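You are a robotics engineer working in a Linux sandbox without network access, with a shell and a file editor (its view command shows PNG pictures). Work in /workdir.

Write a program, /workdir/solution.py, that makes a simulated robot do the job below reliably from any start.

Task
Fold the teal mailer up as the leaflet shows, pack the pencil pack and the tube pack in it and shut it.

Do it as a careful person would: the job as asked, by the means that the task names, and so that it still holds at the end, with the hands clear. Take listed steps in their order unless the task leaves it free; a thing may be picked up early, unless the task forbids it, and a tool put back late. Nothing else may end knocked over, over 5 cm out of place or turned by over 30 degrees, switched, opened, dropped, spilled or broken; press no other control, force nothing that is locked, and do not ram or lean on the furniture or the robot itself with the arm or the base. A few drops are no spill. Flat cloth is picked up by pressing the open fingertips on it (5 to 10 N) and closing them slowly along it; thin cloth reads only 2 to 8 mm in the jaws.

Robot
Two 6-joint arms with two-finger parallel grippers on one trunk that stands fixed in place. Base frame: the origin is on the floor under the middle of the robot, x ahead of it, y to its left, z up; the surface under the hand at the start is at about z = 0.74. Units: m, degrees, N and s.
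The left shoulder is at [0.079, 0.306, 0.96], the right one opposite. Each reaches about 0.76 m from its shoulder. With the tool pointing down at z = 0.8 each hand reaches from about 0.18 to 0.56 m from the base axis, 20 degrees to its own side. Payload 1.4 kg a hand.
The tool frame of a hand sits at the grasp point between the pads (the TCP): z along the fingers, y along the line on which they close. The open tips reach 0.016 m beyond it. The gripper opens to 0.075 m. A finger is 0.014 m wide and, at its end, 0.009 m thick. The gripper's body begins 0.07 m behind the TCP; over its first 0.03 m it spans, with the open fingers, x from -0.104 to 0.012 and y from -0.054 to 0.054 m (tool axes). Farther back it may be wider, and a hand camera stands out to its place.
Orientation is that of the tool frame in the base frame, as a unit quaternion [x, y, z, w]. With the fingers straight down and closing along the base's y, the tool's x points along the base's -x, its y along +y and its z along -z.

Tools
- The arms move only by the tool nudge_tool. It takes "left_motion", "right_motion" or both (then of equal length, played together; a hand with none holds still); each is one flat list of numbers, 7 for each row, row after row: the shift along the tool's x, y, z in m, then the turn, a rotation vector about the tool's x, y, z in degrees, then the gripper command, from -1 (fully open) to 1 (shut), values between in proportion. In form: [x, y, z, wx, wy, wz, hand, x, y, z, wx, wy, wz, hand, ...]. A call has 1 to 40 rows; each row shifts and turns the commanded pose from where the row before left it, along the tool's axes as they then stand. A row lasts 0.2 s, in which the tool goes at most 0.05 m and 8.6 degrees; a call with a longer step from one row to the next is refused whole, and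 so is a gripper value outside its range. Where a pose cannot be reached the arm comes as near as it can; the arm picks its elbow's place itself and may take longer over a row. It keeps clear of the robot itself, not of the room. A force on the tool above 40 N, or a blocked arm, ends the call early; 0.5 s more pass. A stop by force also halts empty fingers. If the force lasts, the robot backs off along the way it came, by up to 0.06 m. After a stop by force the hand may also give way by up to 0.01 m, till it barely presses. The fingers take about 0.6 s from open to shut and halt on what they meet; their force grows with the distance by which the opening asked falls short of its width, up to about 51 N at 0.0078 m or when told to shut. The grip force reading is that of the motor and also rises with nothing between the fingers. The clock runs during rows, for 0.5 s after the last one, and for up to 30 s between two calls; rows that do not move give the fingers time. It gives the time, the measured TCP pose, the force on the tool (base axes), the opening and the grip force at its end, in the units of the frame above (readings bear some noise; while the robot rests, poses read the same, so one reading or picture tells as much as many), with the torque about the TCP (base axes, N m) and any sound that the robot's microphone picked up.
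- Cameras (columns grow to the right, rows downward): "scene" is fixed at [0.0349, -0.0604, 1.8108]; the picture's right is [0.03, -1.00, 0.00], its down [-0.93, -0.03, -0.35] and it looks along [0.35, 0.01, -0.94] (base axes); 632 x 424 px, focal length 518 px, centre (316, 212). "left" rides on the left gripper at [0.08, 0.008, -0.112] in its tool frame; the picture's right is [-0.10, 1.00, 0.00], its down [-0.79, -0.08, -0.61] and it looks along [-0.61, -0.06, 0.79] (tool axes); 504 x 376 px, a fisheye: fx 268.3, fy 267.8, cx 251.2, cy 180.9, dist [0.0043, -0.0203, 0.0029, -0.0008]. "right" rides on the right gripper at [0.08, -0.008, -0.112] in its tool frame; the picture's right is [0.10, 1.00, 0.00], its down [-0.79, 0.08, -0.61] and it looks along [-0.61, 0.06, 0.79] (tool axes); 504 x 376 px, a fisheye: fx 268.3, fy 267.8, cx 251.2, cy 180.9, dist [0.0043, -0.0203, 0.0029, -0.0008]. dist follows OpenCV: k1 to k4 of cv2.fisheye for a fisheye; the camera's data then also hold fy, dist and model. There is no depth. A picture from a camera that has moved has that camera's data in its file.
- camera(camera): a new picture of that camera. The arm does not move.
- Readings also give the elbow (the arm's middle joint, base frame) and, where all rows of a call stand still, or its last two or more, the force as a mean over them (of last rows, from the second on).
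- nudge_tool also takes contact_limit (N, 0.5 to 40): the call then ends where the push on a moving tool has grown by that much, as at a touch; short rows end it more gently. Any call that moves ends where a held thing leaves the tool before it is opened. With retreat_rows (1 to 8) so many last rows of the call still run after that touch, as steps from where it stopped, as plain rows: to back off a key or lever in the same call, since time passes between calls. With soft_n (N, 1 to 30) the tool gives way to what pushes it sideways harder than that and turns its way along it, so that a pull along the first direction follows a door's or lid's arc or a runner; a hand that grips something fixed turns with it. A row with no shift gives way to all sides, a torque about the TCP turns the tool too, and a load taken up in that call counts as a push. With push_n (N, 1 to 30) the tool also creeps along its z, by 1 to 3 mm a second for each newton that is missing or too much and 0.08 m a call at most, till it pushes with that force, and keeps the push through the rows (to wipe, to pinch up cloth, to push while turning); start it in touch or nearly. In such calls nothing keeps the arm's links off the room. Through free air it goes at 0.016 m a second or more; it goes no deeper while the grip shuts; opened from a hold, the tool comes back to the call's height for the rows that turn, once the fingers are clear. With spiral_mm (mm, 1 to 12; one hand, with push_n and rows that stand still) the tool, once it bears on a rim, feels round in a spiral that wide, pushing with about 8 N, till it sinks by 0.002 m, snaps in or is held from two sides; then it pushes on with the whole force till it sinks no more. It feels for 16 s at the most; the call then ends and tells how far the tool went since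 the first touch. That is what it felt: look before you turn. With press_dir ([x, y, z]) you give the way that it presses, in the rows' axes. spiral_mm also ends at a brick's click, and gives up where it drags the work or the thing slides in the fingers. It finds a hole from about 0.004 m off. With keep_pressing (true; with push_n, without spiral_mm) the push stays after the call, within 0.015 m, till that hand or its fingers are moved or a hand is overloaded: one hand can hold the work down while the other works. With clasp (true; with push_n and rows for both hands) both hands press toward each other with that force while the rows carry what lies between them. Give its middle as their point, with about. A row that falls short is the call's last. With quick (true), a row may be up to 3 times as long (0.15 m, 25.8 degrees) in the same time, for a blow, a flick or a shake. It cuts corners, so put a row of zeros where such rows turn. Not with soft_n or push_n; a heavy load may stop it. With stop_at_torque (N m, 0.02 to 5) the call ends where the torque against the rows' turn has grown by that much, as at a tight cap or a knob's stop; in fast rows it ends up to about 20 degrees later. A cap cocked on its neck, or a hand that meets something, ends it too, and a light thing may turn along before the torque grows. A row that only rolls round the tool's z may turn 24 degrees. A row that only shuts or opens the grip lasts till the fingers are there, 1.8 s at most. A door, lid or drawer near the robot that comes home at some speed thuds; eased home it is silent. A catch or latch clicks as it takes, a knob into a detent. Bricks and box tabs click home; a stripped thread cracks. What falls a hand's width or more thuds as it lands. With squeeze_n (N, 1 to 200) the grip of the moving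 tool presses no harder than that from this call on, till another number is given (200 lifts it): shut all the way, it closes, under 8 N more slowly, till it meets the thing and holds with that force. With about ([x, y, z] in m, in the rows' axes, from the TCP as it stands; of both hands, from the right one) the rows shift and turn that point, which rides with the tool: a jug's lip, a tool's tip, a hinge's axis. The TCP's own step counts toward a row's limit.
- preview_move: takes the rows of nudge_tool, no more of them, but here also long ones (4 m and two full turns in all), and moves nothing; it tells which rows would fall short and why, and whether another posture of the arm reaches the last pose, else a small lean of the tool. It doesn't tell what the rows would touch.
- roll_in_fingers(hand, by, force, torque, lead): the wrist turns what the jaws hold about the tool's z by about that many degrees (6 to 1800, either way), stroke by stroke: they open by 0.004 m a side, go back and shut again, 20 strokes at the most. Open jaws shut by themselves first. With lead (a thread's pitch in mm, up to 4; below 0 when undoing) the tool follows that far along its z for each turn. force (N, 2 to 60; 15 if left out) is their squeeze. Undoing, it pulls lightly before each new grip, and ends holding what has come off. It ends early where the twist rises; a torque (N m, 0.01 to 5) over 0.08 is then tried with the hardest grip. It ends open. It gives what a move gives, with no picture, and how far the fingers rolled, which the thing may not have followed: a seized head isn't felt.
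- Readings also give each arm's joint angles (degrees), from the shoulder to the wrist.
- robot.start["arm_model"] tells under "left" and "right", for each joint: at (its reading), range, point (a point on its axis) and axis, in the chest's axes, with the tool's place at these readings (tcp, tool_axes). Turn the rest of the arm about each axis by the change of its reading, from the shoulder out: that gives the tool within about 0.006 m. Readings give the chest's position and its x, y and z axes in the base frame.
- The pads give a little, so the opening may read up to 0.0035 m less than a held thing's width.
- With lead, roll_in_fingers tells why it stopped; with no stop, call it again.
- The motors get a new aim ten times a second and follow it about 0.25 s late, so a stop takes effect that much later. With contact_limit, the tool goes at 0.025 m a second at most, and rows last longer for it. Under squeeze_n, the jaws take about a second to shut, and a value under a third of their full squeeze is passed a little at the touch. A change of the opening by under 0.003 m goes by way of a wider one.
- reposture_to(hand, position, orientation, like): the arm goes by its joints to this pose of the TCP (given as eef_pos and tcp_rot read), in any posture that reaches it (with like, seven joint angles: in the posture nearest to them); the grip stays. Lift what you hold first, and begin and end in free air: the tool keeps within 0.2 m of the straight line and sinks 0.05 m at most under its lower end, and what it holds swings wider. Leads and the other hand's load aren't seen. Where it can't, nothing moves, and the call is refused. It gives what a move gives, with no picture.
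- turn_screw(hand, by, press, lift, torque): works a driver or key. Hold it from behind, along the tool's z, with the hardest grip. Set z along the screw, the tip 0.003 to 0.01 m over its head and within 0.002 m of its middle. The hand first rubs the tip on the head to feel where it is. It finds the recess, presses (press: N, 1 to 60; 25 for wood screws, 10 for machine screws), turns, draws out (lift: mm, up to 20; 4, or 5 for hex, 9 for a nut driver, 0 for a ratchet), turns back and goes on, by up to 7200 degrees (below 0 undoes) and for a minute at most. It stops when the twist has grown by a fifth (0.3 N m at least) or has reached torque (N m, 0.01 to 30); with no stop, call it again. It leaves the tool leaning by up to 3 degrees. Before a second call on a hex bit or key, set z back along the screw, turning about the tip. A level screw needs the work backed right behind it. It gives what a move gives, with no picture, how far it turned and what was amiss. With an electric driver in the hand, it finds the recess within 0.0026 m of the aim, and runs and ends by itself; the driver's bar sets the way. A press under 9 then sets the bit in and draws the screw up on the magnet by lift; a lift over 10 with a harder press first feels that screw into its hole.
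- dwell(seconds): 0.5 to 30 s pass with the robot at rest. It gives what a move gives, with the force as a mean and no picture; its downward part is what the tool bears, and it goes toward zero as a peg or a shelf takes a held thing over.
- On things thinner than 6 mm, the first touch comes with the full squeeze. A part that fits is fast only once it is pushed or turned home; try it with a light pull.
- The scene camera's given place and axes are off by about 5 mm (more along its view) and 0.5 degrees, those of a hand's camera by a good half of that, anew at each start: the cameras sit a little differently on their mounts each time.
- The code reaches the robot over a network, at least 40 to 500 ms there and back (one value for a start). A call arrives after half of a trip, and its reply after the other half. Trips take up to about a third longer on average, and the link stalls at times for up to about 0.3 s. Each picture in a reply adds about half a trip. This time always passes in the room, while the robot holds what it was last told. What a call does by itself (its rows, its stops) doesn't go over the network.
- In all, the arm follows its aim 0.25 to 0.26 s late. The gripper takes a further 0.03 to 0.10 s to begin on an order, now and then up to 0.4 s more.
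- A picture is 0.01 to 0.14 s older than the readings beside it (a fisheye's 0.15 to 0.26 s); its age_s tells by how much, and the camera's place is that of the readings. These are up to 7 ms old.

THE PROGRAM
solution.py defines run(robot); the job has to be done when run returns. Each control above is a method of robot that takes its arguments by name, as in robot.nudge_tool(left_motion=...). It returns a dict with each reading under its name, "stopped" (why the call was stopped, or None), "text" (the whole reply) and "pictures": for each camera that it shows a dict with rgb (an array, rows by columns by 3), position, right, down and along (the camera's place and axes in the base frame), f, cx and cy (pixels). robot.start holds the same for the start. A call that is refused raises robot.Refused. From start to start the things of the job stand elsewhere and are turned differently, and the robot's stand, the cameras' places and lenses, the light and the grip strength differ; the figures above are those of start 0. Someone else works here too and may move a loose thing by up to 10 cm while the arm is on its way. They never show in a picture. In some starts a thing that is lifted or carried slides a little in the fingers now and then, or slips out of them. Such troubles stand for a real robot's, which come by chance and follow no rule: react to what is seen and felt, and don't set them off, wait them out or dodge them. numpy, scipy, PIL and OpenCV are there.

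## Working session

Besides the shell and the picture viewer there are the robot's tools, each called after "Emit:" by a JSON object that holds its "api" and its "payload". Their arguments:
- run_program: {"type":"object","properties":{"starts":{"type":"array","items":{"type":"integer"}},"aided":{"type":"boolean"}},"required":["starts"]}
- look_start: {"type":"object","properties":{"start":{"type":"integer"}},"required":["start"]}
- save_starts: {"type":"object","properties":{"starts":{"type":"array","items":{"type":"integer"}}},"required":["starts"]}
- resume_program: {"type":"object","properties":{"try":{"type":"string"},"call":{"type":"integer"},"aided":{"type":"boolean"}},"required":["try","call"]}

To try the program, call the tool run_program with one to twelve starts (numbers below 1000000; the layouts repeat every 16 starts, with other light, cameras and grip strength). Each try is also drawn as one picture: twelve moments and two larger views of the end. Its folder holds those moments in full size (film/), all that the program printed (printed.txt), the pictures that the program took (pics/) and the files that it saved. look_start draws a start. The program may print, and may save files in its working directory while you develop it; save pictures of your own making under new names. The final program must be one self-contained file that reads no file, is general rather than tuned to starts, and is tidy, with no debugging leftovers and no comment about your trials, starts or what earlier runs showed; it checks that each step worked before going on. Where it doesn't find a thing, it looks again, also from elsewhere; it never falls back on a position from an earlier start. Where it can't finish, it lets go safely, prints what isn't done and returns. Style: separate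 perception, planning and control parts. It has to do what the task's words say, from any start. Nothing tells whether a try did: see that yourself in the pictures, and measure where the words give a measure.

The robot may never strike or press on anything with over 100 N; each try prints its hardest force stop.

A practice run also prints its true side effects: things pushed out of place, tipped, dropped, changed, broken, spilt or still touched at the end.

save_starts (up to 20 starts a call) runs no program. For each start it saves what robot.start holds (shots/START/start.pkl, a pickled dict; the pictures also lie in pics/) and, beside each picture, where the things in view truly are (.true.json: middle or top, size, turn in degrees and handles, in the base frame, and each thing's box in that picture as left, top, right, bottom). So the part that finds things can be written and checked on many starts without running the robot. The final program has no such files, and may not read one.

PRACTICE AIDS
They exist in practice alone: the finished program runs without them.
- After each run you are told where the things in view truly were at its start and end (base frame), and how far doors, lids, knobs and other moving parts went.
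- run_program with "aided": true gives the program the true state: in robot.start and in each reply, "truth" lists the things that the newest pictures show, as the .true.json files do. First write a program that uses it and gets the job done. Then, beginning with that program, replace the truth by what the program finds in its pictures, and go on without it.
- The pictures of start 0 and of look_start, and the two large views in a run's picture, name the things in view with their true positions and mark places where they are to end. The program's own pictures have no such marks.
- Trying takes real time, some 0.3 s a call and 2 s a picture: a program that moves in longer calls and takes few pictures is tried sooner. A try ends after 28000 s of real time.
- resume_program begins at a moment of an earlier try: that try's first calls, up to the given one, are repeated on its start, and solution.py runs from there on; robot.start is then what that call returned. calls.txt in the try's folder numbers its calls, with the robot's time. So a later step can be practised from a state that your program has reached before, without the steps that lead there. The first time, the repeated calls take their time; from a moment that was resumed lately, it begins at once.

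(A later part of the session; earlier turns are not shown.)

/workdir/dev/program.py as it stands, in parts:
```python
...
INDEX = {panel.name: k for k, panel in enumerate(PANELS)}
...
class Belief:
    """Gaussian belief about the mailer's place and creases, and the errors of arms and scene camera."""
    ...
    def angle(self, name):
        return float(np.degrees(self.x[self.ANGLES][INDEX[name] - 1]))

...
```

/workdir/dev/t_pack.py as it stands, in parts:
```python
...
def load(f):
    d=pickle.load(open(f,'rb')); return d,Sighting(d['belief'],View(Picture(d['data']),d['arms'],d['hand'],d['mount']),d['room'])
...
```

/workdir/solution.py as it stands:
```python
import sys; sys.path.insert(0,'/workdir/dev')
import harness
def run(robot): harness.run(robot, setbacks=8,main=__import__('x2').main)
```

```bash
cd /workdir; sed -n 330,540p src/d_skills.py; cat src/e_job.py
```

```text
        for _ in range(4):
            transfer = plan(P)
            need(transfer, f"the {pack.name} cannot be gripped where it lies")
            hand, arm = transfer.hand, rig.arms[transfer.hand]
            rig.retire(OTHER[hand])
            rig.go(hand, Way(drawn_in(hand, P @ transfer.pick, 0.075), OPEN), squeeze_n=200)
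            expected, P = P, self.spot(pack, hand, P)
            room.packs.pop(pack, None)
            room.hints[pack] = expected if P is None else P
            need(P is not None, f"the {pack.name} is no longer there")
            if apart(P, expected)[0] < 0.025 and apart(P, expected)[1] < 10 and comfort(hand, Way(P @ transfer.pick)) > 0:
                break
        else:
            raise Setback(f"the {pack.name} does not keep still")
        pick = P @ transfer.pick
        rig.move(hand, [Way(shifted(pick, UP * up), opening) for up in (0.035, 0.008)], shift=0.012)
        if P[2, 3] < TABLE + 0.01:
            rig.move(hand, Way(shifted(pick, -UP * 0.006), force=-3 * UP), shift=0.002)
            pick = shifted(pick, UP * np.clip(arm.pose[2, 3] - pick[2, 3] + 0.006, -0.008, 0.004))
        rig.move(hand, [Way(pick), Way(pick), Way(pick, 0)], hold=6, squeeze_n=30)
        if abs(arm.width - pack.size[2]) < 5 * MM:
            self.topple(hand)
        elif not self.holds(pack, hand):
            room.empty.setdefault(pack, []).append(P[:3, 3])
        need(self.holds(pack, hand), f"the {pack.name} is not in the jaws")
        return transfer

    def topple(self, hand):
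        """Push over a pack that stands on its narrow side between the jaws, away from the mailer."""
        T = shifted(self.rig.arms[hand].way.T, UP * 0.022)
        away = T[:3, 1] * np.sign(T[:3, 1] @ (T[:3, 3] - self.rig.M[:3, 3]))
        self.rig.move(hand, [Way(T, 0.04), Way(shifted(T, away * 0.01), OPEN), Way(shifted(T, away * 0.055))], shift=0.008, squeeze_n=200)

    def holds(self, pack, hand):
        return abs(self.rig.arms[hand].width - pack.size[1] + 2 * MM) < 6 * MM

    @contextlib.contextmanager
    def carrying(self, pack, transfer):
        """After a setback, a pack still held is set down; either way it is next looked for below the hand."""
        rig = self.rig
        try:
            yield
        except Setback:
            held = rig.arms[transfer.hand].pose @ inverse(transfer.grip)
            P = rig.room.hints[pack] = table_pose(*held[:2, 3], yaw_of(held))
            rig.room.packs.pop(pack, None)
            if self.holds(pack, transfer.hand):
                if in_mailer(inverse(rig.M) @ P, 0.08):
                    P = rig.M @ pose(pack.berth, turn(UP, 180 * (apart(P, rig.M)[1] > 90)))
                self.put(pack, transfer, P @ transfer.grip)
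            raise
        rig.room.hints.pop(pack)

    def put(self, pack, transfer, place):
        """Set the held pack down with the hand at this pose; gives the pack's pose."""
        rig, hand, arm = self.rig, transfer.hand, self.rig.arms[transfer.hand]
        ups = (max(arm.way.T[2, 3] - place[2, 3], 0.02), 0.012)
        rig.move(hand, [Way(shifted(place, UP * up)) for up in ups], shift=0.012)
        rig.move(hand, Way(place, force=-3 * UP), shift=0.003)
        need(self.holds(pack, hand), f"the {pack.name} is no longer in the jaws")
        here, slack = arm.pose, pack.size[1] + 0.009
        rig.move(hand, [Way(here)] + [Way(here, slack) for _ in range(4)] + [Way(shifted(here, UP * 0.045)),
                        Way(drawn_in(hand, here, 0.065)), Way(drawn_in(hand, here, 0.085), OPEN)], shift=0.02, squeeze_n=200)
        Q = here @ inverse(transfer.grip)
        return pose([*Q[:2, 3], (place @ inverse(transfer.grip))[2, 3]], turn(UP, yaw_of(Q)))

    def lift(self, transfer, height):
        """Bring the held pack's bottom to this height over the table, or at least clear of what it lay on."""
        T = self.rig.arms[transfer.hand].way.T
        lift = max(TABLE + height - (T @ inverse(transfer.grip))[2, 3], 0.012)
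        self.rig.move(transfer.hand, Way(drawn_in(transfer.hand, T, lift)), shift=0.015)

    def set_aside(self, pack, P, plan):
        rig = self.rig
        transfer = self.take(pack, P, plan, 0.07)
        with self.carrying(pack, transfer):
            self.lift(transfer, self.LOW)
            rig.move(transfer.hand, rig.route(transfer.hand, Way(shifted(transfer.place, UP * self.LOW))), shift=0.03)
            rig.room.packs[pack] = self.put(pack, transfer, transfer.place)

    def ways_in(self, hand, over):
        """Low over the table to beside the mailer, and then just clear of its wall."""
        rig = self.rig
        outward = rig.M[:3, 0] * np.sign(rig.M[:3, 0] @ (rig.arms[hand].way.T[:3, 3] - rig.M[:3, 3]))
        beside = [Way(shifted(over, outward * distance + UP * (self.LOW - self.OVER_WALL))) for distance in (0.175, 0.21, 0.26, 0.32)]
        beside = [way for way in beside if comfort(hand, way) > 3 and thing_gap(way.T, 0.04, rig.belief.points()) > 0.012]
        options = []
        for way in beside:
            high = Way(drawn_in(hand, beside[0].T, self.OVER_WALL - self.LOW))
            with contextlib.suppress(Setback):
                options.append(rig.route(hand, way) + [beside[0], high, Way(over)])
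        return min(options or [rig.route(hand, Way(over))], key=lambda ways: max(way.T[2, 3] for way in ways) + len(ways) * 0.1 * MM)

    def stow(self, pack, P, plan, opening):
        """Move a pack into the mailer, which is looked at again from just above, and see where it has come to lie."""
        rig, room = self.rig, self.rig.room
        transfer = self.take(pack, P, plan, opening)
        hand, place = transfer.hand, inverse(rig.M) @ transfer.place
        with self.carrying(pack, transfer):
            if in_mailer(inverse(rig.M) @ room.hints[pack], 0.06):
                self.lift(transfer, self.OVER_WALL)
            else:
                self.lift(transfer, self.LOW)
                rig.move(hand, self.ways_in(hand, rig.M @ shifted(place, UP * (self.OVER_WALL - pack.berth[2]))), shift=0.03)
            room.packs[pack] = rig.arms[hand].pose @ inverse(transfer.grip)
            rig.look(hand)
            del room.packs[pack]
            expected = self.put(pack, transfer, rig.M @ place)
        seen = self.spot(pack, hand, expected, 0.09)
        room.packed[pack] = inverse(rig.M) @ (expected if seen is None else seen)


class Lid:
    """Standing the lid up, turning its wings and tuck flap in, and lowering it."""

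    def __init__(self, rig):
        self.rig, self.squared = rig, False

    def stand(self):
        rig = self.rig

        def ways(M):
            return raise_lid_ways(M, rig.belief.angle("back") + rig.belief.angle("lid"))

        way = ways(rig.approach("right", lambda M: [backed(ways(M)["astride"][0], 0.11)], squeeze_n=200))
        rig.expect(20, {"lid": -25})
        rig.move("right", way["astride"], shift=0.015)
        rig.move("right", way["raise"], 0.010, 5)
        rig.move("right", way["clamp"], hold=3)
        need(0.7 * MM < rig.arms["right"].width < 8 * MM, "the lid is not in the jaws")
        rig.move("right", way["hold"])
        rig.expect(3, {"back": 90, "lid": -1})
        rig.expect(6, {"tuck": 6})

    def turn_wing(self, wing):
        """Roll a wing flat against the lid, which is then held upright."""
        rig, hand = self.rig, wing.hand

        def plan(M):
            return wing.ways(M, 0 if rig.arms[OTHER[hand]].holding else rig.belief.angle("back") + rig.belief.angle("lid") - 90)

        ways = plan(rig.approach(hand, lambda M: plan(M)["above"]))
        rig.expect(35, {wing.name: 60})
        rig.move(hand, ways["behind"], shift=0.02)
        rig.move(hand, ways["turn"], shift=0.008)
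        rig.move(hand, ways["roll"], shift=0.008)
        rig.move(hand, ways["clamp"], shift=0.008, hold=3)
        need(0.7 * MM < rig.arms[hand].width < 8 * MM, f"the {hand} wing and the lid are not in the jaws")
        rig.move(hand, ways["hold"], 0.01, 5)
        rig.expect(2, {wing.name: 172, "lid": 0})
        rig.belief.disturb(3 * MM, 2)

    def leave_wing(self, wing):
        self.rig.move(wing.hand, wing.ways(self.rig.M)["leave"], shift=0.012)
        self.rig.expect(10, {wing.name: 96})

    def lower(self):
        """The left hand turns the lid while the right one keeps the tuck flap bent, till it is inside the front wall."""
        rig = self.rig
        M = rig.M
        rig.go("right", backed(tuck_way(M, 0, -15, 4), 0, 0.035))
        rig.expect(35, {"tuck": 50})
        rig.move("right", tuck_way(M, 0, -15, 4), shift=0.02)
        rig.move("right", [tuck_way(M, 0, *key) for key in TUCK_KEYS], shift=0.008)
        rig.expect(35, {"lid": 30})
        for keys in STEER_KEYS:
            rig.move_together(dict(zip(HANDS, map(list, zip(*(steer_ways(M, *key) for key in keys))))), shift=0.02)

        def clamp(opening=0, p=LEFT_WING.clamp, force=(0, 0, 0)):
            return LEFT_WING.on_lid(M, p, 71, opening, force)

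        rig.move_together({"left": clamp(force=(0, 0, 2)), "right": [tuck_way(M, 71, 100, -22, 28, 0), tuck_way(M, 71, 100, -22, 22, 0, 12),
                                                                   at(M, (0, -64, 120), aim(35, -15, 0))]}, shift=0.012)
        rig.move("right", [lid_top(M, -30, 112), lid_top(M, -32, 93, 2)], shift=0.008)
        rig.move("left", [clamp(8), clamp(8), clamp(12, (75, 68, 0)), clamp(12, (125, 95, -4))], shift=0.01)
        rig.expect(10, {LEFT_WING.name: 100})
        rig.expect(4, {"front": 87})
        rig.belief.expect_place(M @ pose((-0.012, 0.006, 0), turn(UP, 11)), 4 * MM, 3)
        self.press_down(M)

    def press_down(self, M):
        rig = self.rig
        rig.move("right", [lid_top(M, -34, 80, 3), lid_top(M, -36, 65, 5)], shift=0.006)
        rig.move("right", lid_top(M, -36, 62, 7), shift=0.003)
        rig.move("right", [lid_top(M, -36, w) for w in (66, 80, 130)], shift=0.008)
        rig.expect(20, {"lid": 80})
        rig.expect(8, {"tuck": 88})
        rig.belief.disturb(8 * MM, 5)

    def is_shut(self):
        """Look from the side whether the lid lies on the box, stands ajar or has sprung open."""
        rig = self.rig
        rig.retire("left")
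        rig.go("right", beside_lid(rig.M), squeeze_n=200)
        rig.choose("right", *({"lid": lid, "tuck": tuck} for lid, tuck in ((90, 89), (76, 101), (58, 70), (36, 65))))
        return rig.belief.angle("lid") > 83

    def square(self):
        """Press the front wall, which the tuck flap has pushed out a little, back against the box."""
        rig, M, self.squared = self.rig, self.rig.M, True
        for hand, way in square_ways(M, 20, 50).items():
            rig.go(hand, way)
        for keys, shift in ((((20,),), 0.015), (((4,), (0, 0, 5)), 0.005), (((4,), (20,), (20, 50)), 0.015)):
            ways = [square_ways(M, *key) for key in keys]
            rig.move_together({hand: [way[hand] for way in ways] for hand in HANDS}, shift)
        rig.expect(2, {"front": 90})
        rig.belief.disturb(5 * MM, 3)
from d_skills import *
# ======================================================================================
# The job
# ======================================================================================


class Job:
    """The steps in their order. Each one looks at how things stand, so it can be begun again after a setback."""

    ATTEMPTS = 8

    def __init__(self, robot):
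        self.rig = rig = Rig(robot)
        self.flaps, self.sides, self.packs, self.lid = Flaps(rig), Sides(rig), Packs(rig), Lid(rig)
        self.stations, self.done = None, 0

    def steps(self):
        return [("find the things", self.find_things),
                ("stand the front wall", self.front_wall),
                ("stand the back wall", self.back_wall),
                ("fold the first side wall", lambda: self.side_wall(-self.stations.side)),
                ("fold the second side wall", lambda: self.side_wall(self.stations.side)),
                *((f"put the {pack.name} in", lambda pack=pack: self.put_in(pack)) for pack in PACKS),
                ("shut the lid", self.shut)]

    def run(self):
        steps_ = self.steps()
        while self.done < len(steps_) and self.attempt(*steps_[self.done]):
            self.done += 1
        self.withdraw()
        if self.done < len(steps_):
            print("Not done: " + "; ".join(name for name, _ in steps_[self.done:]))

    def attempt(self, name, step):
        for attempt in range(self.ATTEMPTS):
            try:
                if attempt:
                    self.withdraw()
                    self.rig.belief.disturb(0.02, 8)
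                    self.survey()
                step()
                return True
            except Exception as setback:
                print(f"Setback while trying to {name}: {setback}")
        return False

    def withdraw(self):
        """Let go of everything and bring both hands to their perches, as far as they can get there."""
        rig = self.rig
        for hand, arm in rig.arms.items():
            arm.way = Way(arm.pose, arm.way.opening)
            opening = min(arm.width + (0.05 if 6 * MM < arm.width < 30 * MM else 0.024), OPEN)
            for _ in range(2 * (arm.pose[2, 3] < TABLE + 0.21)):
                with contextlib.suppress(Setback):
                    rig.let_go(hand, opening, 0.07, 0.02)
                    break
        for hand in HANDS * 2:
            with contextlib.suppress(Setback):
                rig.retire(hand)

    def survey(self):
        """Look at the mailer with the hands out of the way."""
        for spot in PERCHES:
            self.rig.retire(spot=spot)
            if any([self.rig.look(hand) for hand in HANDS]):
                return
        raise Setback("the mailer is not to be seen")

    def find_things(self):
        rig, belief = self.rig, self.rig.belief
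        for spot in PERCHES:
            rig.retire(spot=spot)
            views = [rig.view(camera) for camera in ("scene", *HANDS)]
            found = sorted(((*locate_mailer(rig.sighting(view)), view) for view in views), key=lambda option: -option[1])
            if found[0][1] > 0.35:
                break
        belief.expect_place(found[0][0], 0.02, 5)
        rig.room.chart([rig.sighting(found[0][2])])
        views = [view for _, _, view in found if rig.learn(view)]
        need(views, "the mailer is not to be seen")
        rig.room.leaflet = np.zeros((0, 2))
        rig.room.chart([rig.sighting(view) for view in views])
        for pack in PACKS:
            self.find(pack, views)

    def find(self, pack, views=()):
        """Where a pack lies: it is looked for where it was last, then from one perch after another."""
        rig, room = self.rig, self.rig.room
        if pack not in room.packs and pack in room.hints:
            self.packs.inspect(pack, room.hints.pop(pack))
        for spot in PERCHES:
            if pack in room.packs:
                break
            if not views:
                rig.retire(spot=spot)
                views = [rig.view(camera) for camera in ("scene", *HANDS)]
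            P, quality = max((find_pack(rig.sighting(view), pack, room) for view in views), key=lambda option: option[1])
            if quality > pack.clear:
                room.packs[pack] = P
            elif quality > pack.faint:
                self.packs.inspect(pack, P)
            views = ()
        if pack not in room.packs:
            room.empty.pop(pack, None)
            raise Setback(f"the {pack.name} is not to be seen")
        return room.packs[pack]

    def park(self, pack, area):
        rig = self.rig

        def plan(P):
            places, points = parking_places(pack, P, area, rig.room), np.vstack([rig.belief.points(), rig.room.points(pack)])
            return plan_transfer(pack, P, places, points, 0.07) or plan_transfer(pack, P, places, points, 0.07, True)

        self.packs.set_aside(pack, self.find(pack), plan)

    def clear_the_way(self, hop):
        """Set aside the packs that the mailer would run into."""
        area = working_area(self.rig.M, hop.path, self.stations, self.rig.room)
        for pack in PACKS:
            if distance_to(area, pack, self.find(pack)) < 0.02:
                self.park(pack, area)

    def bring(self, station, shift=0.035, degrees=9):
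        """Carry the mailer to a station, with its front wall up far enough to be taken from above."""
        rig = self.rig
        for _ in range(6):
            if self.stations and rig.belief.angle("front") >= Handle.STANDING:
                distance, angle = apart(rig.M, getattr(self.stations, station))
                if distance < shift and angle < degrees:
                    return
            choices = [self.stations] if self.stations else [Stations(rig.room, side) for side in (1, -1)]
            goals = [getattr(stations, station) for stations in choices]
            hop, goal = Porter(rig.belief, rig.room).plan(rig.M, goals)
            self.stations = next(stations for stations, option in zip(choices, goals) if option is goal)
            if station == "front":
                self.clear_the_way(hop)
            rig.retire(OTHER[(hop.pinch or hop.handle).hand])
            self.flaps.hop(hop)
        raise Setback("the mailer does not get to its working place")

    def front_wall(self):
        if self.rig.belief.angle("front") < 64:
            self.bring("front")
            self.rig.retire(HAND_AT[-self.stations.side])
            self.flaps.crease_front(self.stations)
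            need(self.rig.look(HAND_AT[-self.stations.side]) or self.rig.look("scene"), "the mailer is not to be seen")
        need(self.rig.belief.angle("front") >= 64, "the front wall does not stay up")

    def back_wall(self):
        if self.rig.belief.angle("back") < 74:
            self.bring("back")
            self.flaps.crease_back(self.stations.side)
            self.survey()
        need(self.rig.belief.angle("back") >= 74, "the back wall does not stay up")

    def side_wall(self, side):
        """Turn the ears in, roll the side flap over them, and press and stroke it till it clicks home."""
        rig, sides, last = self.rig, self.sides, self.sides.home(-side)
        if rig.belief.angle("outer" + TAG[side]) < 75:
            self.roll_side(side, last)
        for attempt in range(4):
            need(sides.stands(side), "the side wall has sprung open")
            if sides.home(side):
                break
            if attempt % 2:
                sides.hold_wall(side)
                sides.seat(rig.M, side)
            else:
                sides.press_ridge(side)
        need(sides.home(side), "the side wall does not click home")
        if rig.arms[HAND_AT[-side]].holding:
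            rig.let_go(HAND_AT[-side])

    def roll_side(self, side, last):
        rig, sides = self.rig, self.sides
        self.bring("sides", 0.06, 15)
        rig.retire(HAND_AT[side])
        if last:
            sides.hold_wall(-side)
        else:
            sides.hold_front(-side, 58, 9, 25)
        sides.pin(-side, self.stations.sides, 10)
        outer, top, inner = (rig.belief.angle(name + TAG[side]) for name in ("outer", "top", "inner"))
        if outer > 25 and top + inner > 85:
            return sides.roll_again(side, last)
        if outer < 25:
            sides.turn_ears(side)
        if not last:
            sides.stand_back_wall(side)
        sides.roll_wall(side, last)

    def put_in(self, pack):
        """Bring a pack to its berth, and again if it lies in the way of the lid's flaps."""
        rig, room = self.rig, self.rig.room
        for attempt in range(4):
            if pack not in room.packed and in_mailer(inverse(rig.M) @ self.find(pack)):
                room.packed[pack] = inverse(rig.M) @ room.packs.pop(pack)
            inside = pack in room.packed
            if inside and (berthed(pack, room.packed[pack]) or attempt > 1):
                return
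            P, opening = (rig.M @ room.packed[pack], pack.size[1] + 0.016) if inside else (room.packs[pack], 0.07)

            def plan(P):
                return plan_transfer(pack, P, [rig.M @ pose(pack.berth)], np.vstack([rig.belief.points(), room.leaflet_points()]), opening)

            if plan(P):
                room.packed.pop(pack, None)
                self.packs.stow(pack, P, plan, opening)
            elif inside:
                return
            else:
                self.park(pack, rig.belief.points()[:, :2])
        need(pack in room.packed, f"the {pack.name} cannot be brought into the mailer")

    def turn_wings(self):
        """Turn in the wings that are not yet; the left hand is left holding the lid upright."""
        rig, lid = self.rig, self.lid
        rig.retire("right")
        if rig.belief.angle(LEFT_WING.name) < 70 or rig.belief.angle("lid") < 0:
            self.sides.hold_front(-1, 38, 22, 20)
            self.sides.pin(-1, self.stations.lid, 8)
            lid.stand()
            rig.let_go("left")
            lid.turn_wing(LEFT_WING)
            rig.let_go("right", 0.024, 0.11)
        else:
            lid.turn_wing(LEFT_WING)
            self.sides.pin(-1, self.stations.lid, 2.5)
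        if rig.belief.angle(RIGHT_WING.name) < 80:
            lid.turn_wing(RIGHT_WING)
            lid.leave_wing(RIGHT_WING)

    def shut(self):
        rig, lid = self.rig, self.lid
        if rig.belief.angle("lid") < 65:
            self.turn_wings()
            lid.lower()
        for _ in range(5):
            if not lid.is_shut():
                need(rig.belief.angle("lid") >= 65, "the lid has sprung open")
                rig.go("right", lid_top(rig.M, -32, 115))
                lid.press_down(rig.M)
            elif lid.squared:
                return
            else:
                lid.square()
        raise Setback("the lid does not stay shut")


def run(robot):
    Job(robot).run()
```

```bash
cd /workdir; cat dev/harness.py; cat dev/rolls.py; cat dev/show.sh; cat dev/x2.py; ls runs | tail -40
```

```text
"""dev harness: logs truth against belief, saves views and states"""
import os
for v in ('OMP_NUM_THREADS','OPENBLAS_NUM_THREADS'): os.environ[v]='1'
import sys,pickle,copyreg,time,traceback,inspect,os
sys.path.insert(0,'/workdir/dev')
import program as pg
from program import *
from PIL import Image
cv2.setNumThreads(1)
NAMES={'front wall':'front','back wall':'back','lid':'lid','tuck flap':'tuck'}
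for a,t in (('right','+'),('left','-')):
    NAMES.update({f'{a} front ear':'front ear'+t,f'{a} back ear':'back ear'+t,f'{a} lid wing':'wing'+t,f'{a} outer wall':'outer'+t,f'{a} wall top':'top'+t,f'{a} inner wall':'inner'+t})
SHORT=lambda k:k.replace('front ear','fe').replace('back ear','be').replace('outer','out').replace('inner','in')
def get_pack(n): return next(p for p in PACKS if p.name==n)
copyreg.pickle(Pack,lambda p:(get_pack,(p.name,)))
f0=lambda v:'['+' '.join('%.0f'%x for x in v)+']'
def overlay(s,x,o=None,match=None,scale=1.25,text=''):
    if o is None: o,_=s.outline(x); match=np.ones(len(o.pixels))
    im=s.picture.rgb.copy(); edge=cv2.Canny(s.clear.astype(np.uint8)*255,50,100)>0; im[edge]=(90,90,255)
    im=cv2.resize(im,None,fx=scale,fy=scale,interpolation=cv2.INTER_CUBIC)
    for p,m,c in zip(o.pixels,match,o.crease):
        cv2.circle(im,tuple(int(round(a)) for a in (p+.5)*scale-.5),1,((255,255,0) if not c else (255,255,255)) if m>.4 else (255,0,0),-1)
    cv2.putText(im,text,(4,14),0,.5,(255,255,0)); return im
def sheet(ims,cols,out):
    h=max(i.shape[0] for i in ims); w=max(i.shape[1] for i in ims); S=np.zeros((h*((len(ims)+cols-1)//cols),w*cols,3),np.uint8)
    for k,i in enumerate(ims): S[k//cols*h:k//cols*h+i.shape[0],k%cols*w:k%cols*w+i.shape[1]]=i
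    Image.fromarray(S).save(out)
class Stop(BaseException): pass
SKIP={'need','_call','move_together','call','_take','go','view','look','learn','attempt','run','<lambda>','<listcomp>','<genexpr>','hooked'}
def where():
    f=sys._getframe(1); out=[]
    while f:
        if f.f_code.co_filename.endswith(('program.py','solution.py')) and f.f_code.co_name not in SKIP and f.f_code.co_qualname!='Rig.move': out.append((f.f_code.co_name,f.f_lineno-f.f_code.co_firstlineno))
        f=f.f_back
    return '<'.join('%s:%d'%o if k==0 else o[0] for k,o in enumerate(out[:2]))
class Spy:
    def __init__(s,r):
        s.r=r; s.start=r.start; s.n=0; s.ang={}; s.shown={}; s.M=None; s.tilt=0; s.things={}; s.last=r.start; s.Refused=r.Refused; s.rig=None
        s.file=open('log.txt','w',buffering=1); s.note(r.start); s.pics={}; s.pending=None; s.wall={}
    def say(s,*a): print(*a,file=s.file)
    def note(s,res):
        s.fresh=set()
        for t in res.get('truth',[]):
            n=t['name'].replace('teal mailer ',''); s.things[n]=t
            if n in NAMES: s.ang[NAMES[n]]=t['now']; s.fresh.add(NAMES[n])
            if n=='teal mailer': s.M=table_pose(*t['centre'][:2],t['yaw']); s.tilt=t['tilt']
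        if 'left_eef_pos' in res: s.last=res
    def packs(s):
        out=''
        for p in PACKS:
            t=s.things.get(p.name)
            if t and s.M is not None:
                c=np.array(t['centre']); l=apply(inverse(s.M),c)
                out+=' %s%s'%(p.name[:3],f0([*l*1e3,wrap(t['yaw']-yaw_of(s.M),180),t.get('tilt',0)])+'in' if np.hypot(*l[:2])<.09 else f0([*c*1e3,t['yaw'],t.get('tilt',0)]))
        return out
    def state(s,full=False):
        if s.M is None: return ''
        ang=' '.join('%s=%.0f%s'%(SHORT(k),v,'' if k in s.fresh else '*') for k,v in sorted(s.ang.items()) if (abs(v)>1.5 if full else abs(v-s.shown.get(k,0))>1.5))
        s.shown.update({k:v for k,v in s.ang.items() if abs(v-s.shown.get(k,0))>1.5})
        pk=s.packs(); new=full or pk!=s.shown.get('pk'); s.shown['pk']=pk
        return f0([*s.M[:2,3]*1e3,yaw_of(s.M)])+('' if not s.tilt else 'tilt%d'%s.tilt)+' '+ang+(pk if new else '')
    def __getattr__(s,k):
        def call(**kw):
            w0=time.time()
            try: res=getattr(s.r,k)(**kw)
            except s.r.Refused as e: s.n+=1; s.say(s.n,where(),'REFUSED',e); raise
            s.n+=1; s.note(res); s.wall[k]=s.wall.get(k,0)+time.time()-w0
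            extra={a:b for a,b in res.items() if b and not a.startswith(('left_','right_','chest','left joints','right joints')) and a not in('taken','time','text','pictures','truth') and not a.startswith(('stops so','head pan'))}
            if k=='camera': s.pics[kw['camera']]=(s.n,res['pictures'][kw['camera']])
            else: s.pending=(s.n,where(),[h for h in HANDS if h+'_motion' in kw],extra)
            return {a:b for a,b in res.items() if a!='truth'}
        return call
def hook(cls,name):
    def deco(fn):
        orig=getattr(cls,name)
        def hooked(*a,**k): return fn(orig,*a,**k)
        setattr(cls,name,hooked)
    return deco
def install(cfg,spy):
    @hook(Rig,'_take')
    def _(orig,rig,reply):
        want={h:a.way for h,a in rig.arms.items()}
        try: return orig(rig,reply)
        finally:
            n,w,hands,extra=spy.pending; M=rig.M; out=[]
            for h,a in rig.arms.items():
                if h in hands or np.linalg.norm(want[h].force)>3:
                    p=want[h].point; now=apply(inverse(M)@a.pose,p); wish=apply(inverse(M)@want[h].T,p)
                    out.append('|%s%s e%s r%s F%s w%.1f g%.0f'%(h[0].upper(),f0(now*1e3),f0((now-wish)*1e3),f0(np.degrees(M[:3,:3].T@log_rot(a.pose[:3,:3]@want[h].T[:3,:3].T))),f0(M[:3,:3].T@a.force),a.width*1e3,reply[h+'_gripper_force']))
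            spy.say(n,w,'t%.0f/%.0f'%(reply['time'],time.time()-cfg['t0']),spy.state(),*out,extra or '')
    @hook(Rig,'view')
    def _(orig,rig,camera):
        v=orig(rig,camera); v.n,data=spy.pics[camera]; v.camera=camera
        os.makedirs('views',exist_ok=True)
        pickle.dump(dict(data=data,arms=v.arms,hand=v.hand,mount=v.mount,belief=rig.belief,room=rig.room,ang=dict(spy.ang),fresh=spy.fresh,M=spy.M,tilt=spy.tilt,things=dict(spy.things),where=where()),open('views/%03d.pkl'%v.n,'wb'))
        return v
    orig_track=pg.track
    def track(belief,view,*a):
        t0=time.process_time(); fit=orig_track(belief,view,*a); dt=time.process_time()-t0
        b=copy.deepcopy(belief); b.x,b.P=fit.x,fit.P; err=''
        if spy.M is not None:
            D=inverse(spy.M)@b.place()
            err='dM'+f0([*D[:2,3]*1e3,yaw_of(D)])+' '+' '.join('%s %.0f/%.0f'%(SHORT(k),b.angle(k),v) for k,v in sorted(spy.ang.items()) if abs(b.angle(k)-v)>4 and (k in spy.fresh))
        spy.say('  ',view.n,'LOOK',view.camera,where(),'good' if fit.good else 'sound' if fit.sound else 'BAD','n%.0f s%.2f a%.2f'%(fit.support,fit.share,fit.agreement),'loc'+f0(fit.x[40:43]*1e3),err,fit.amiss or '','%.1fs'%dt)
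        Image.fromarray(overlay(fit.sighting,fit.x,fit.outline,fit.match,1.25 if view.hand else 1,'%d %s'%(view.n,where()))).save('views/%03d.jpg'%view.n,quality=88)
        return fit
    pg.track=track
    @hook(Rig,'choose')
    def _(orig,rig,hand,*g):
        merits=[]; f=Sighting.fit
        def fit(s,r): x=f(s,r); merits.append(x); return x
        Sighting.fit=fit
        try: k=orig(rig,hand,*g); return k
        finally:
            Sighting.fit=f; best=max(merits,key=lambda x:x.merit); D=inverse(spy.M)@rig.M
            spy.say('  ',spy.n,'CHOOSE',hand,where(),[round(x.merit) for x in merits],'n%.0f s%.2f a%.2f'%(best.support,best.share,best.agreement),'dM'+f0([*D[:2,3]*1e3,yaw_of(D)]))
            Image.fromarray(overlay(best.sighting,best.x,best.outline,best.match,1.25,'%d %s'%(spy.n,where()))).save('views/%03d.jpg'%spy.n,quality=88)
    orig_find=pg.find_pack
    def find_pack(sighting,pack,*a,**k):
        t0=time.process_time(); P,q=orig_find(sighting,pack,*a,**k); t=spy.things.get(pack.name)
        spy.say('  ',spy.n,'PACK',pack.name,sighting.hand,where(),'q%.2f'%q,f0([*P[:3,3]*1e3,yaw_of(P)]),'err'+f0([*(P[:2,3]-t['centre'][:2])*1e3,wrap(yaw_of(P)-t['yaw'],180)]) if t else '','%.1fs'%(time.process_time()-t0))
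        return P,q
    pg.find_pack=find_pack
    @hook(Room,'chart')
    def _(orig,room,s): orig(room,s); spy.say('   ROOM edge %.3f foot %.3f'%(room.edge,room.foot),room.leaflet[:2,1].round(2))
    @hook(Porter,'plan')
    def _(orig,porter,M,goals):
        t0=time.process_time(); hop,goal=orig(porter,M,goals); d=lambda h:h and (h.name,h.hand,h.sense,h.along,h.pitch)
        spy.say('   HOP pinch',d(hop.pinch),'hold',d(hop.handle),hop.standing,hop.angle,'to',f0([*hop.path[-1][:2,3]*1e3,yaw_of(hop.path[-1])]),'goal',f0([*goal[:2,3]*1e3,yaw_of(goal)]),'margin %.0f'%hop.margin,'%.1fs'%(time.process_time()-t0))
        return hop,goal
    @hook(Setback,'__init__')
    def _(orig,e,*a):
        orig(e,*a); e.where=where()
    @hook(Job,'attempt')
    def _(orig,job,name,step):
        save(job,spy,'step%d.pkl'%job.done); line='STEP %d %s call %d t%.0f wall %.0f'%(job.done,name,spy.n,spy.last['time'],time.time()-cfg['t0'])
        spy.say(line,spy.state(True)); cfg['trail'].append('%d@%d'%(job.done,spy.n))
        if job.done>=cfg.get('until',99): raise Stop()
        def watched():
            try: return step()
            except Exception as e:
                if not isinstance(e,Setback): e.where=traceback.format_exc()[-700:]
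                spy.say('SETBACK',e.where,e); print('call',spy.n,e.where,spy.state(True)); cfg['setbacks']=cfg.get('setbacks',0)-1
                if cfg['setbacks']<0: print('SETBACK',e); raise Stop()
                raise
        return orig(job,name,watched)
    for cls,names in ((Flaps,'pinch tip_up clamp hop crease_front crease_back'),(Sides,'hold_front hold_wall pin turn_ears stand_back_wall roll_wall press_ridge'),(Packs,'take'),(Lid,'stand turn_wing lower press_down square')):
        for name in names.split():
            def wrapper(orig,obj,*a,name=name,**k):
                save(cfg['job'],spy,'s%03d_%s.pkl'%(spy.n,name),[x for x in a if not callable(x)]); return orig(obj,*a,**k)
            if hasattr(cls,name): hook(cls,name)(wrapper)
def save(job,spy,name,args=()):
    robot,job.rig.robot=job.rig.robot,None
    pickle.dump(dict(job=job,n=spy.n,ang=spy.ang,M=spy.M,things=spy.things,args=args),open(name,'wb')); job.rig.robot=robot
def run(robot,**cfg):
    spy=Spy(robot); spy.say(time.ctime()); cfg['t0']=time.time(); cfg['trail']=[]; install(cfg,spy)
    try:
        if cfg.get('resume'):
            d=pickle.load(open('/workdir/runs/'+cfg['resume'],'rb')); job=d['job']; job.rig.robot=spy; spy.n=d['n']
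            spy.ang={**d['ang'],**spy.ang}; spy.things={**d['things'],**spy.things}; spy.M=d['M'] if spy.M is None else spy.M
            if 'left_eef_pos' in robot.start:
                for a in job.rig.arms.values(): a.take(robot.start)
            else: spy.last=dict(time=0)
        else: job=Job(spy)
        cfg['job']=job; job.spy_args=d.get('args') if cfg.get('resume') else None
        cfg.get('main',Job.run)(job)
    except Stop: pass
    except Exception:
        tb=traceback.format_exc(); spy.say(tb); print(tb[-900:])
    spy.say('END',spy.state(True)); print('END',' '.join(cfg['trail']),'n',spy.n,'t%.0f wall%.0f'%(spy.last['time'],time.time()-cfg['t0']),spy.state(True))
    spy.say('wall',{k:round(v) for k,v in spy.wall.items()},'cpu %.0f'%time.process_time(),'rss',__import__('resource').getrusage(0).ru_maxrss//1000)
import re,sys,glob
for r in sorted(sum((glob.glob('/workdir/runs/%s_*'%n) for n in sys.argv[1:]),[])):
    st={}; cur=None; dM=''
    for l in open(r+'/log.txt'):
        m=re.match(r'\s+\d+ LOOK (\w+) approach:8<roll_wall.*dM(\[.*?\])',l)
        if m: dM=m.group(2); hand=m.group(1); cur=[]; continue
        for k,v in re.findall(r' ([a-z]+[+-]?)=(-?\d+)',l): st[k]=int(v)
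        m=re.match(r'(\d+) (\w+):(\d+)<',l)
        if cur is not None and m:
            t='+' if hand=='right' else '-'; H=hand[0].upper()
            e=re.search(r'\|'+H+r'(\[.*?\]) e(\[.*?\]).*?F(\[.*?\]) w([\d.]+)',l)
            if m.group(2) in('roll_wall','double_up') and e:
                if st.get('out'+t,0)>60: cur.append('%d/%d e%s'%(st.get('top'+t,0),st.get('in'+t,0),e.group(2)))
                if float(e.group(4))<12 and st.get('out'+t,0)>60 or len(cur)>3:
                    print(r[-11:],H,dM,'b%d'%st['back'],' | '.join(cur[:4])); cur=None
#!/bin/bash
# show.sh RUN FROM TO
cut -c1-230 /workdir/runs/$1/log.txt | sed -n "/^ *${2:-1} /,/^ *${3:-9999} /p" | sed 's/ r\[-\?[01] -\?[01] -\?[01]\]//g; s/ e\[-\?[012] -\?[012] -\?[012]\]//g; s/ F\[-\?[012] -\?[012] -\?[012]\]//g; s/<[a-z_]* t/ t/; s/ g0\b//g; s/ loc\[-\?[012] -\?[012] -\?[012]\]//'
"""fault injection by layout"""
from harness import *
LAY=[(343,-154),(432,87),(414,-2),(352,-3),(532,-37),(521,-236),(419,-23),(317,65),(302,-113),(497,101),(434,146),(420,-96),(364,-69),(470,-169),(467,-59),(437,-29)]
PLAN={1:({0},88),3:({1},55),9:({0,1},88),11:({1},88)}
def main(j):
    spy=j.rig.robot; lay=int(np.argmin(np.linalg.norm(np.array(LAY)/1e3-spy.M[:2,3],axis=1)))
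    walls,peak=PLAN.get(lay,(set(),0)); walls=set(walls); left={'lid':peak}
    spy.say('INJECT',lay,walls,peak)
    @hook(Sides,'double_up')
    def _(orig,s,M,side,last):
        if int(last) not in walls: return orig(s,M,side,last)
        walls.discard(int(last)); rig,hand,holder=s.rig,HAND_AT[side],HAND_AT[-side]
        ways,s.clicks[side]=[side_way(M,side,key) for key in SIDE_KEYS[6:]],rig.clicks
        if last: rig.let_go(holder); rig.retire(holder)
        rig.move(hand,ways[:-1],0.012,4,hold=3)
        rig.expect(3,side_creases(side,*SHUT)); rig.belief.disturb(4*MM,3); rig.let_go(hand)
    @hook(Lid,'lower')
    def _(orig,s):
        peak=left.pop('lid',0)
        if not peak: return orig(s)
        rig=s.rig; M=rig.M
        rig.go("right", backed(tuck_way(M, 0, -15, 4), 0, 0.035))
        rig.move("right", tuck_way(M, 0, -15, 4), shift=0.02)
        rig.move("right", [tuck_way(M, 0, *key) for key in TUCK_KEYS], shift=0.008)
        rig.move("right", [tuck_way(M, 0, *key,push=0) for key in TUCK_KEYS[::-1][1:5]]+[backed(tuck_way(M,0,30,3),0,.06)], shift=0.012)
        rig.expect(5,{'tuck':60}); rig.retire('right')
        c=lambda lid,opening=0,p=LEFT_WING.clamp: LEFT_WING.on_lid(M,p,lid,opening)
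        rig.move('left',[c(a) for a in np.linspace(8,min(peak,71),8)],shift=.02)
        e=min(peak,71)
        rig.move('left',[c(e,8),c(e,8),c(e,12,(75,68,0)),c(e,12,(125,95,-4))],shift=.01)
        rig.expect(10,{LEFT_WING.name:100}); rig.belief.disturb(8*MM,5)
        rig.expect(20,{'lid':40})
        if peak>71:
            rig.go('right',at(M,(0,-5,185),aim(30,-10,0)))
            rig.move('right',[lid_top(M,-15,140),lid_top(M,-30,112),lid_top(M,-32,93,2)],shift=.008)
            s.press_down(M)
        else: rig.expect(20,{'lid':80}); rig.expect(8,{'tuck':88})
    j.run()
078_start15
078_start7
078_start9
079_start15
080_start15
081_start0
081_start10
081_start13
081_start14
081_start2
081_start3
081_start4
081_start5
081_start6
081_start8
082_start32
082_start33
082_start34
082_start36
082_start37
082_start39
082_start40
082_start41
082_start43
082_start44
082_start45
082_start47
083_start37
084_start48
084_start49
084_start51
084_start52
084_start53
084_start54
084_start56
084_start57
084_start58
084_start59
084_start62
084_start63
```

```bash
cd /workdir; cp -r src old/src_084; cat > dev/fronts.py <<'E'
import re,sys,glob,pickle,os
sys.path.insert(0,'/workdir/dev')
import harness
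from harness import *
for r in sorted(sum((glob.glob('/workdir/runs/%s_*'%n) for n in sys.argv[1:]),[])):
    out=[]
    for f in sorted(glob.glob(r+'/views/*.pkl')):
        try: d=pickle.load(open(f,'rb'))
        except Exception as e: continue
        if 'roll_wall' in d['where'] or 'stand_back' in d['where']:
            b=d['belief']; k=Belief.ANGLES.start+INDEX['front']-1
            out.append('%s %s b%.1f±%.1f t%.1f%s'%(os.path.basename(f)[:3],d['where'][-9:-5],b.angle('front'),np.degrees(b.P[k,k]**.5),d['ang'].get('front',0),'' if 'front' in d['fresh'] else '*'))
    print(r[-11:],' | '.join(out[:4]))
E
python dev/fronts.py 081 082 084
```

```text
/081_start0 199 back b88.5±0.4 t90.2 | 205 roll b88.6±0.4 t90.1 | 249 roll b89.6±0.2 t91.1
081_start10 159 back b88.0±0.4 t90.3 | 165 roll b88.1±0.4 t90.3 | 209 roll b89.4±0.2 t90.6
081_start13 189 back b89.3±0.4 t90.7 | 195 roll b89.5±0.4 t90.6 | 239 roll b90.2±0.2 t90.8
081_start14 170 back b89.4±0.4 t90.9 | 176 roll b89.5±0.4 t90.9 | 220 roll b90.2±0.2 t91.2
/081_start2 190 back b88.9±0.4 t90.1 | 196 roll b89.0±0.4 t90.0 | 240 roll b89.8±0.2 t90.7
/081_start3 155 back b89.2±0.4 t90.5 | 161 roll b89.3±0.4 t90.4 | 205 roll b90.3±0.2 t91.1
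/081_start4 174 back b89.3±0.4 t90.4 | 180 roll b89.4±0.4 t90.3 | 224 roll b90.0±0.2 t90.7
/081_start5 132 back b88.1±0.4 t90.2 | 138 roll b88.3±0.4 t90.1 | 182 roll b89.6±0.2 t90.4
/081_start6 143 back b89.5±0.4 t91.0 | 149 roll b89.7±0.4 t90.8 | 191 roll b90.3±0.2 t90.3
/081_start8 
082_start32 177 back b89.4±0.4 t90.8 | 183 roll b89.5±0.4 t90.7 | 227 roll b90.2±0.2 t90.7
082_start33 144 back b89.9±0.4 t91.1 | 150 roll b90.0±0.4 t91.0 | 194 roll b90.6±0.2 t91.2
082_start34 156 back b89.3±0.4 t90.4 | 162 roll b89.4±0.4 t90.4 | 204 roll b90.3±0.2 t91.0
082_start36 162 back b89.7±0.4 t90.8 | 168 roll b89.7±0.4 t90.7 | 210 roll b90.5±0.2 t91.2
082_start37 143 back b89.0±0.4 t90.4 | 149 roll b89.2±0.4 t90.3 | 205 roll b89.8±0.2 t88.0
082_start39 137 back b89.3±0.4 t90.3 | 143 roll b89.4±0.4 t90.2 | 187 roll b90.1±0.2 t90.6
082_start40 168 back b89.0±0.4 t90.2 | 174 roll b89.0±0.4 t90.1 | 216 roll b89.8±0.2 t90.6
082_start41 158 back b89.2±0.4 t90.6 | 164 roll b89.3±0.4 t90.5 | 208 roll b90.2±0.2 t90.3
082_start43 134 back b88.6±0.4 t89.9 | 140 roll b88.7±0.4 t89.8 | 184 roll b89.6±0.2 t90.1
082_start44 125 back b88.9±0.4 t90.2 | 131 roll b89.1±0.4 t90.2 | 175 roll b90.0±0.2 t90.9
082_start45 236 back b89.6±0.4 t90.8 | 242 roll b89.8±0.4 t90.7 | 286 roll b90.2±0.2 t90.3
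082_start47 188 back b89.2±0.4 t90.1 | 194 roll b89.2±0.4 t90.0 | 238 roll b90.5±0.2 t91.2
084_start48 176 back b88.9±0.4 t90.1 | 182 roll b89.1±0.4 t90.0 | 219 roll b89.7±0.2 t90.7
084_start49 149 back b89.4±0.4 t90.8 | 155 roll b89.4±0.4 t90.7
084_start51 198 back b88.5±0.4 t89.5 | 204 roll b88.7±0.4 t89.4 | 241 roll b89.4±0.2 t90.1
084_start52 172 back b89.5±0.4 t90.5 | 178 roll b89.6±0.4 t90.3
084_start53 157 back b88.1±0.4 t89.6 | 163 roll b88.3±0.4 t89.5 | 206 roll b89.2±0.2 t90.5
084_start54 160 back b89.0±0.4 t91.0 | 166 roll b89.2±0.4 t90.9 | 203 roll b89.9±0.2 t90.9
084_start56 183 back b89.3±0.4 t90.5 | 189 roll b89.4±0.4 t90.5 | 249 roll b90.1±0.2 t90.6
084_start57 172 back b88.7±0.4 t90.0 | 178 roll b88.8±0.4 t89.9 | 235 roll b88.2±0.2 t88.9
084_start58 140 back b88.4±0.4 t90.6 | 146 roll b88.6±0.4 t90.6 | 183 roll b89.7±0.2 t90.8
084_start59 122 back b88.0±0.4 t89.3 | 128 roll b88.2±0.4 t89.2 | 165 roll b88.6±0.2 t89.5
084_start62 167 back b89.4±0.4 t90.6 | 173 roll b89.5±0.4 t90.4
084_start63 198 back b89.9±0.4 t90.7 | 204 roll b89.9±0.4 t90.6 | 251 roll b90.5±0.2 t91.0
```

```bash
cd /workdir; for r in runs/084_start{52,49,59,48,53,54,56} runs/082_start{32,33,34}; do echo $r; grep -E "^[0-9]+ roll_wall" $r/log.txt | sed -E 's/<[a-z_]* t[0-9]+\/[0-9]+ \[[^]]*\]//; s/ r\[[^]]*\]//g; s/ w[0-9.]+ g[0-9]+//g' | awk 'NR%6==5 || NR%6==0' | cut -c1-170 | head -4; done
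```

```text
runs/084_start52
183 roll_wall:11 be+=113 fe+=132 fe-=-2 in+=-51 out+=92 top+=14 |L[-67 -52 7] e[-10 4 -2] F[-6 0 14] |R[110 -5 80] e[16 5 16] F[21 -6 18] 
184 roll_wall:12 be+=101 fe+=108 in+=-94 top+=63 |L[-70 -50 7] e[-13 5 -1] F[-3 0 4] |R[106 -1 80] e[32 9 31] F[3 0 5] {'stopped': 'stopped in row 4 (right hand): the for
runs/084_start49
160 roll_wall:11 back=85 be-=96 fe+=0 fe-=103 in-=15 out-=91 top-=12 |L[-91 -7 68] e[3 3 3] F[-2 0 3] |R[63 -58 7] e[8 1 -2] F[4 1 13] 
161 roll_wall:12 be-=92 fe-=96 in-=35 top-=64 |L[-80 -7 51] e[-5 3 3] F[-4 -1 7] |R[63 -58 7] e[8 1 -2] F[3 -0 11] 
runs/084_start59
133 roll_wall:11 back=85 be-=98 fe+=0 fe-=107 in-=-15 out-=90 top-=4 |L[-95 1 76] e[-1 11 12] F[-1 0 2] |R[75 -51 9] e[15 6 0] F[5 -2 17] 
134 roll_wall:12 be-=94 fe-=99 in-=17 top-=73 |L[-76 -6 53] e[-2 4 5] F[-2 -2 6] |R[75 -51 9] e[15 6 0] F[4 -0 11] 
170 roll_wall:11 be+=90 fe+=90 in+=12 out+=90 top+=24 |L[-85 -13 9] e[-5 -2 -3] F[-1 -2 8] |R[92 -8 69] e[-3 2 4] F[3 -1 3] 
171 roll_wall:12 in+=8 top+=90 |L[-85 -13 9] e[-5 -2 -3] F[-1 -1 10] |R[79 -9 48] e[4 1 -0] F[2 -1 2] 
runs/084_start48
187 roll_wall:11 in-=12 out-=90 top-=27 |L[-93 -10 68] e[1 0 4] F[-3 -1 4] |R[56 -59 7] e[2 1 -2] F[1 -0 10] 
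188 roll_wall:12 in-=8 top-=95 |L[-77 -11 47] e[-3 -1 -2] F[-0 0 1] |R[56 -59 7] e[2 1 -2] F[1 -1 13] 
224 roll_wall:11 be+=90 fe+=90 in+=12 out+=90 top+=19 |L[-83 -7 10] e[-1 -2 -2] F[-1 -0 8] |R[94 -10 68] e[0 0 4] F[4 -1 3] 
225 roll_wall:12 in+=8 top+=90 |L[-83 -7 10] e[-1 -2 -2] F[-2 -2 11] |R[80 -10 48] e[6 -0 -0] F[1 -1 2] 
runs/084_start53
168 roll_wall:11 be-=90 in-=11 out-=90 top-=22 |L[-93 -10 67] e[1 0 3] F[-5 -2 4] |R[61 -56 8] e[2 2 -1] F[2 0 11] 
169 roll_wall:12 in-=8 top-=98 |L[-77 -10 46] e[-2 -0 -2] F[-1 -0 3] |R[61 -56 8] e[2 2 -1] F[1 -1 11] 
211 roll_wall:11 be+=90 in+=12 out+=90 top+=35 |L[-76 -9 9] e[1 -1 -2] F[0 -1 10] |R[96 -9 65] e[1 1 1] F[3 -1 2] 
212 roll_wall:12 in+=8 top+=94 |L[-77 -9 9] e[1 -1 -2] F[-0 -0 11] |R[79 -10 44] e[4 0 -4] F[-0 0 2] 
runs/084_start54
171 roll_wall:11 be-=91 fe-=91 in-=12 out-=90 top-=30 |L[-92 -8 67] e[2 2 3] F[-3 -1 3] |R[54 -54 9] e[-2 2 1] F[1 -1 10] 
172 roll_wall:12 in-=8 top-=98 |L[-75 -11 45] e[-1 -1 -4] F[-1 0 3] |R[54 -54 9] e[-2 2 1] F[1 -1 11] 
208 roll_wall:11 in+=12 out+=90 top+=37 |L[-76 -12 9] e[2 -2 -3] F[0 -1 10] |R[94 -8 64] e[-0 2 -0] F[5 -2 2] 
209 roll_wall:12 in+=9 top+=91 |L[-76 -12 9] e[2 -2 -3] F[-0 -0 10] |R[77 -10 45] e[3 0 -3] F[3 -1 1] 
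runs/084_start56
194 roll_wall:11 in-=12 out-=90 top-=24 |L[-93 -9 68] e[1 1 3] F[-4 -1 4] |R[60 -54 8] e[0 3 -1] F[-0 -0 11] 
195 roll_wall:12 in-=8 top-=95 |L[-79 -10 46] e[-5 0 -2] F[-1 -1 2] |R[60 -54 8] e[0 3 -1] F[0 -1 9] 
254 roll_wall:11 be+=90 in+=12 out+=90 top+=26 |L[-85 -11 10] e[-7 -3 -2] F[-2 -1 7] |R[92 -8 67] e[-3 2 3] F[3 0 2] 
255 roll_wall:12 in+=8 top+=93 |L[-85 -11 10] e[-7 -3 -2] F[-2 -1 8] |R[77 -9 46] e[3 1 -2] F[0 -1 2] 
runs/082_start32
188 roll_wall:12 in-=12 out-=90 top-=31 |L[-92 -8 66] e[2 2 2] F[-3 -2 2] |R[52 -60 8] e[2 2 -1] F[1 -0 9] 
189 roll_wall:13 in-=8 top-=96 |L[-78 -9 46] e[-4 1 -2] F[-1 -1 1] |R[52 -60 8] e[2 2 -1] F[0 0 10] 
194 roll_wall:22 in-=97 top-=84 |L[-85 -9 17] e[-1 1 8] F[-1 -1 20] |R[52 -60 8] e[2 2 -1] F[1 0 7] 
228 roll_wall:6  |L[-80 -7 10] e[-3 -2 -2] F[0 2 6] |R[227 -10 16] e[-1 0 2] F[-0 -0 -0] 
runs/082_start33
155 roll_wall:12 be-=90 fe-=90 in-=12 out-=90 top-=31 |L[-93 -8 66] e[1 2 2] F[-3 -2 2] |R[56 -58 6] e[1 0 -3] F[0 -1 9] 
156 roll_wall:13 in-=8 top-=94 |L[-79 -9 45] e[-4 1 -3] F[-1 -2 3] |R[56 -58 6] e[1 0 -3] F[0 -0 10] 
161 roll_wall:22 in-=90 top-=91 |L[-89 -9 5] e[-4 1 -4] F[-1 2 15] |R[56 -58 6] e[1 0 -3] F[-0 -0 9] 
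195 roll_wall:6  |L[-84 -5 10] e[-3 1 -2] F[1 2 8] |R[228 -11 14] e[-0 -1 -0] F[1 0 1] 
runs/082_start34
167 roll_wall:12 in+=12 out+=90 top+=24 |L[-53 -61 7] e[-1 -0 -2] F[-2 0 10] |R[92 -7 69] e[-3 3 5] F[3 -0 3] 
168 roll_wall:13 in+=8 top+=93 |L[-53 -61 7] e[-1 -0 -2] F[-1 -2 10] |R[79 -8 47] e[5 2 -1] F[2 -2 3] 
173 roll_wall:22  |L[-53 -60 7] e[-1 0 -2] F[-0 0 8] |R[84 -8 24] e[-1 2 16] F[-0 -1 26] 
205 roll_wall:6  |L[-226 -12 14] e[2 -2 -0] F[-0 -1 1] |R[81 -5 10] e[5 -2 -2] F[-1 2 7] 
```

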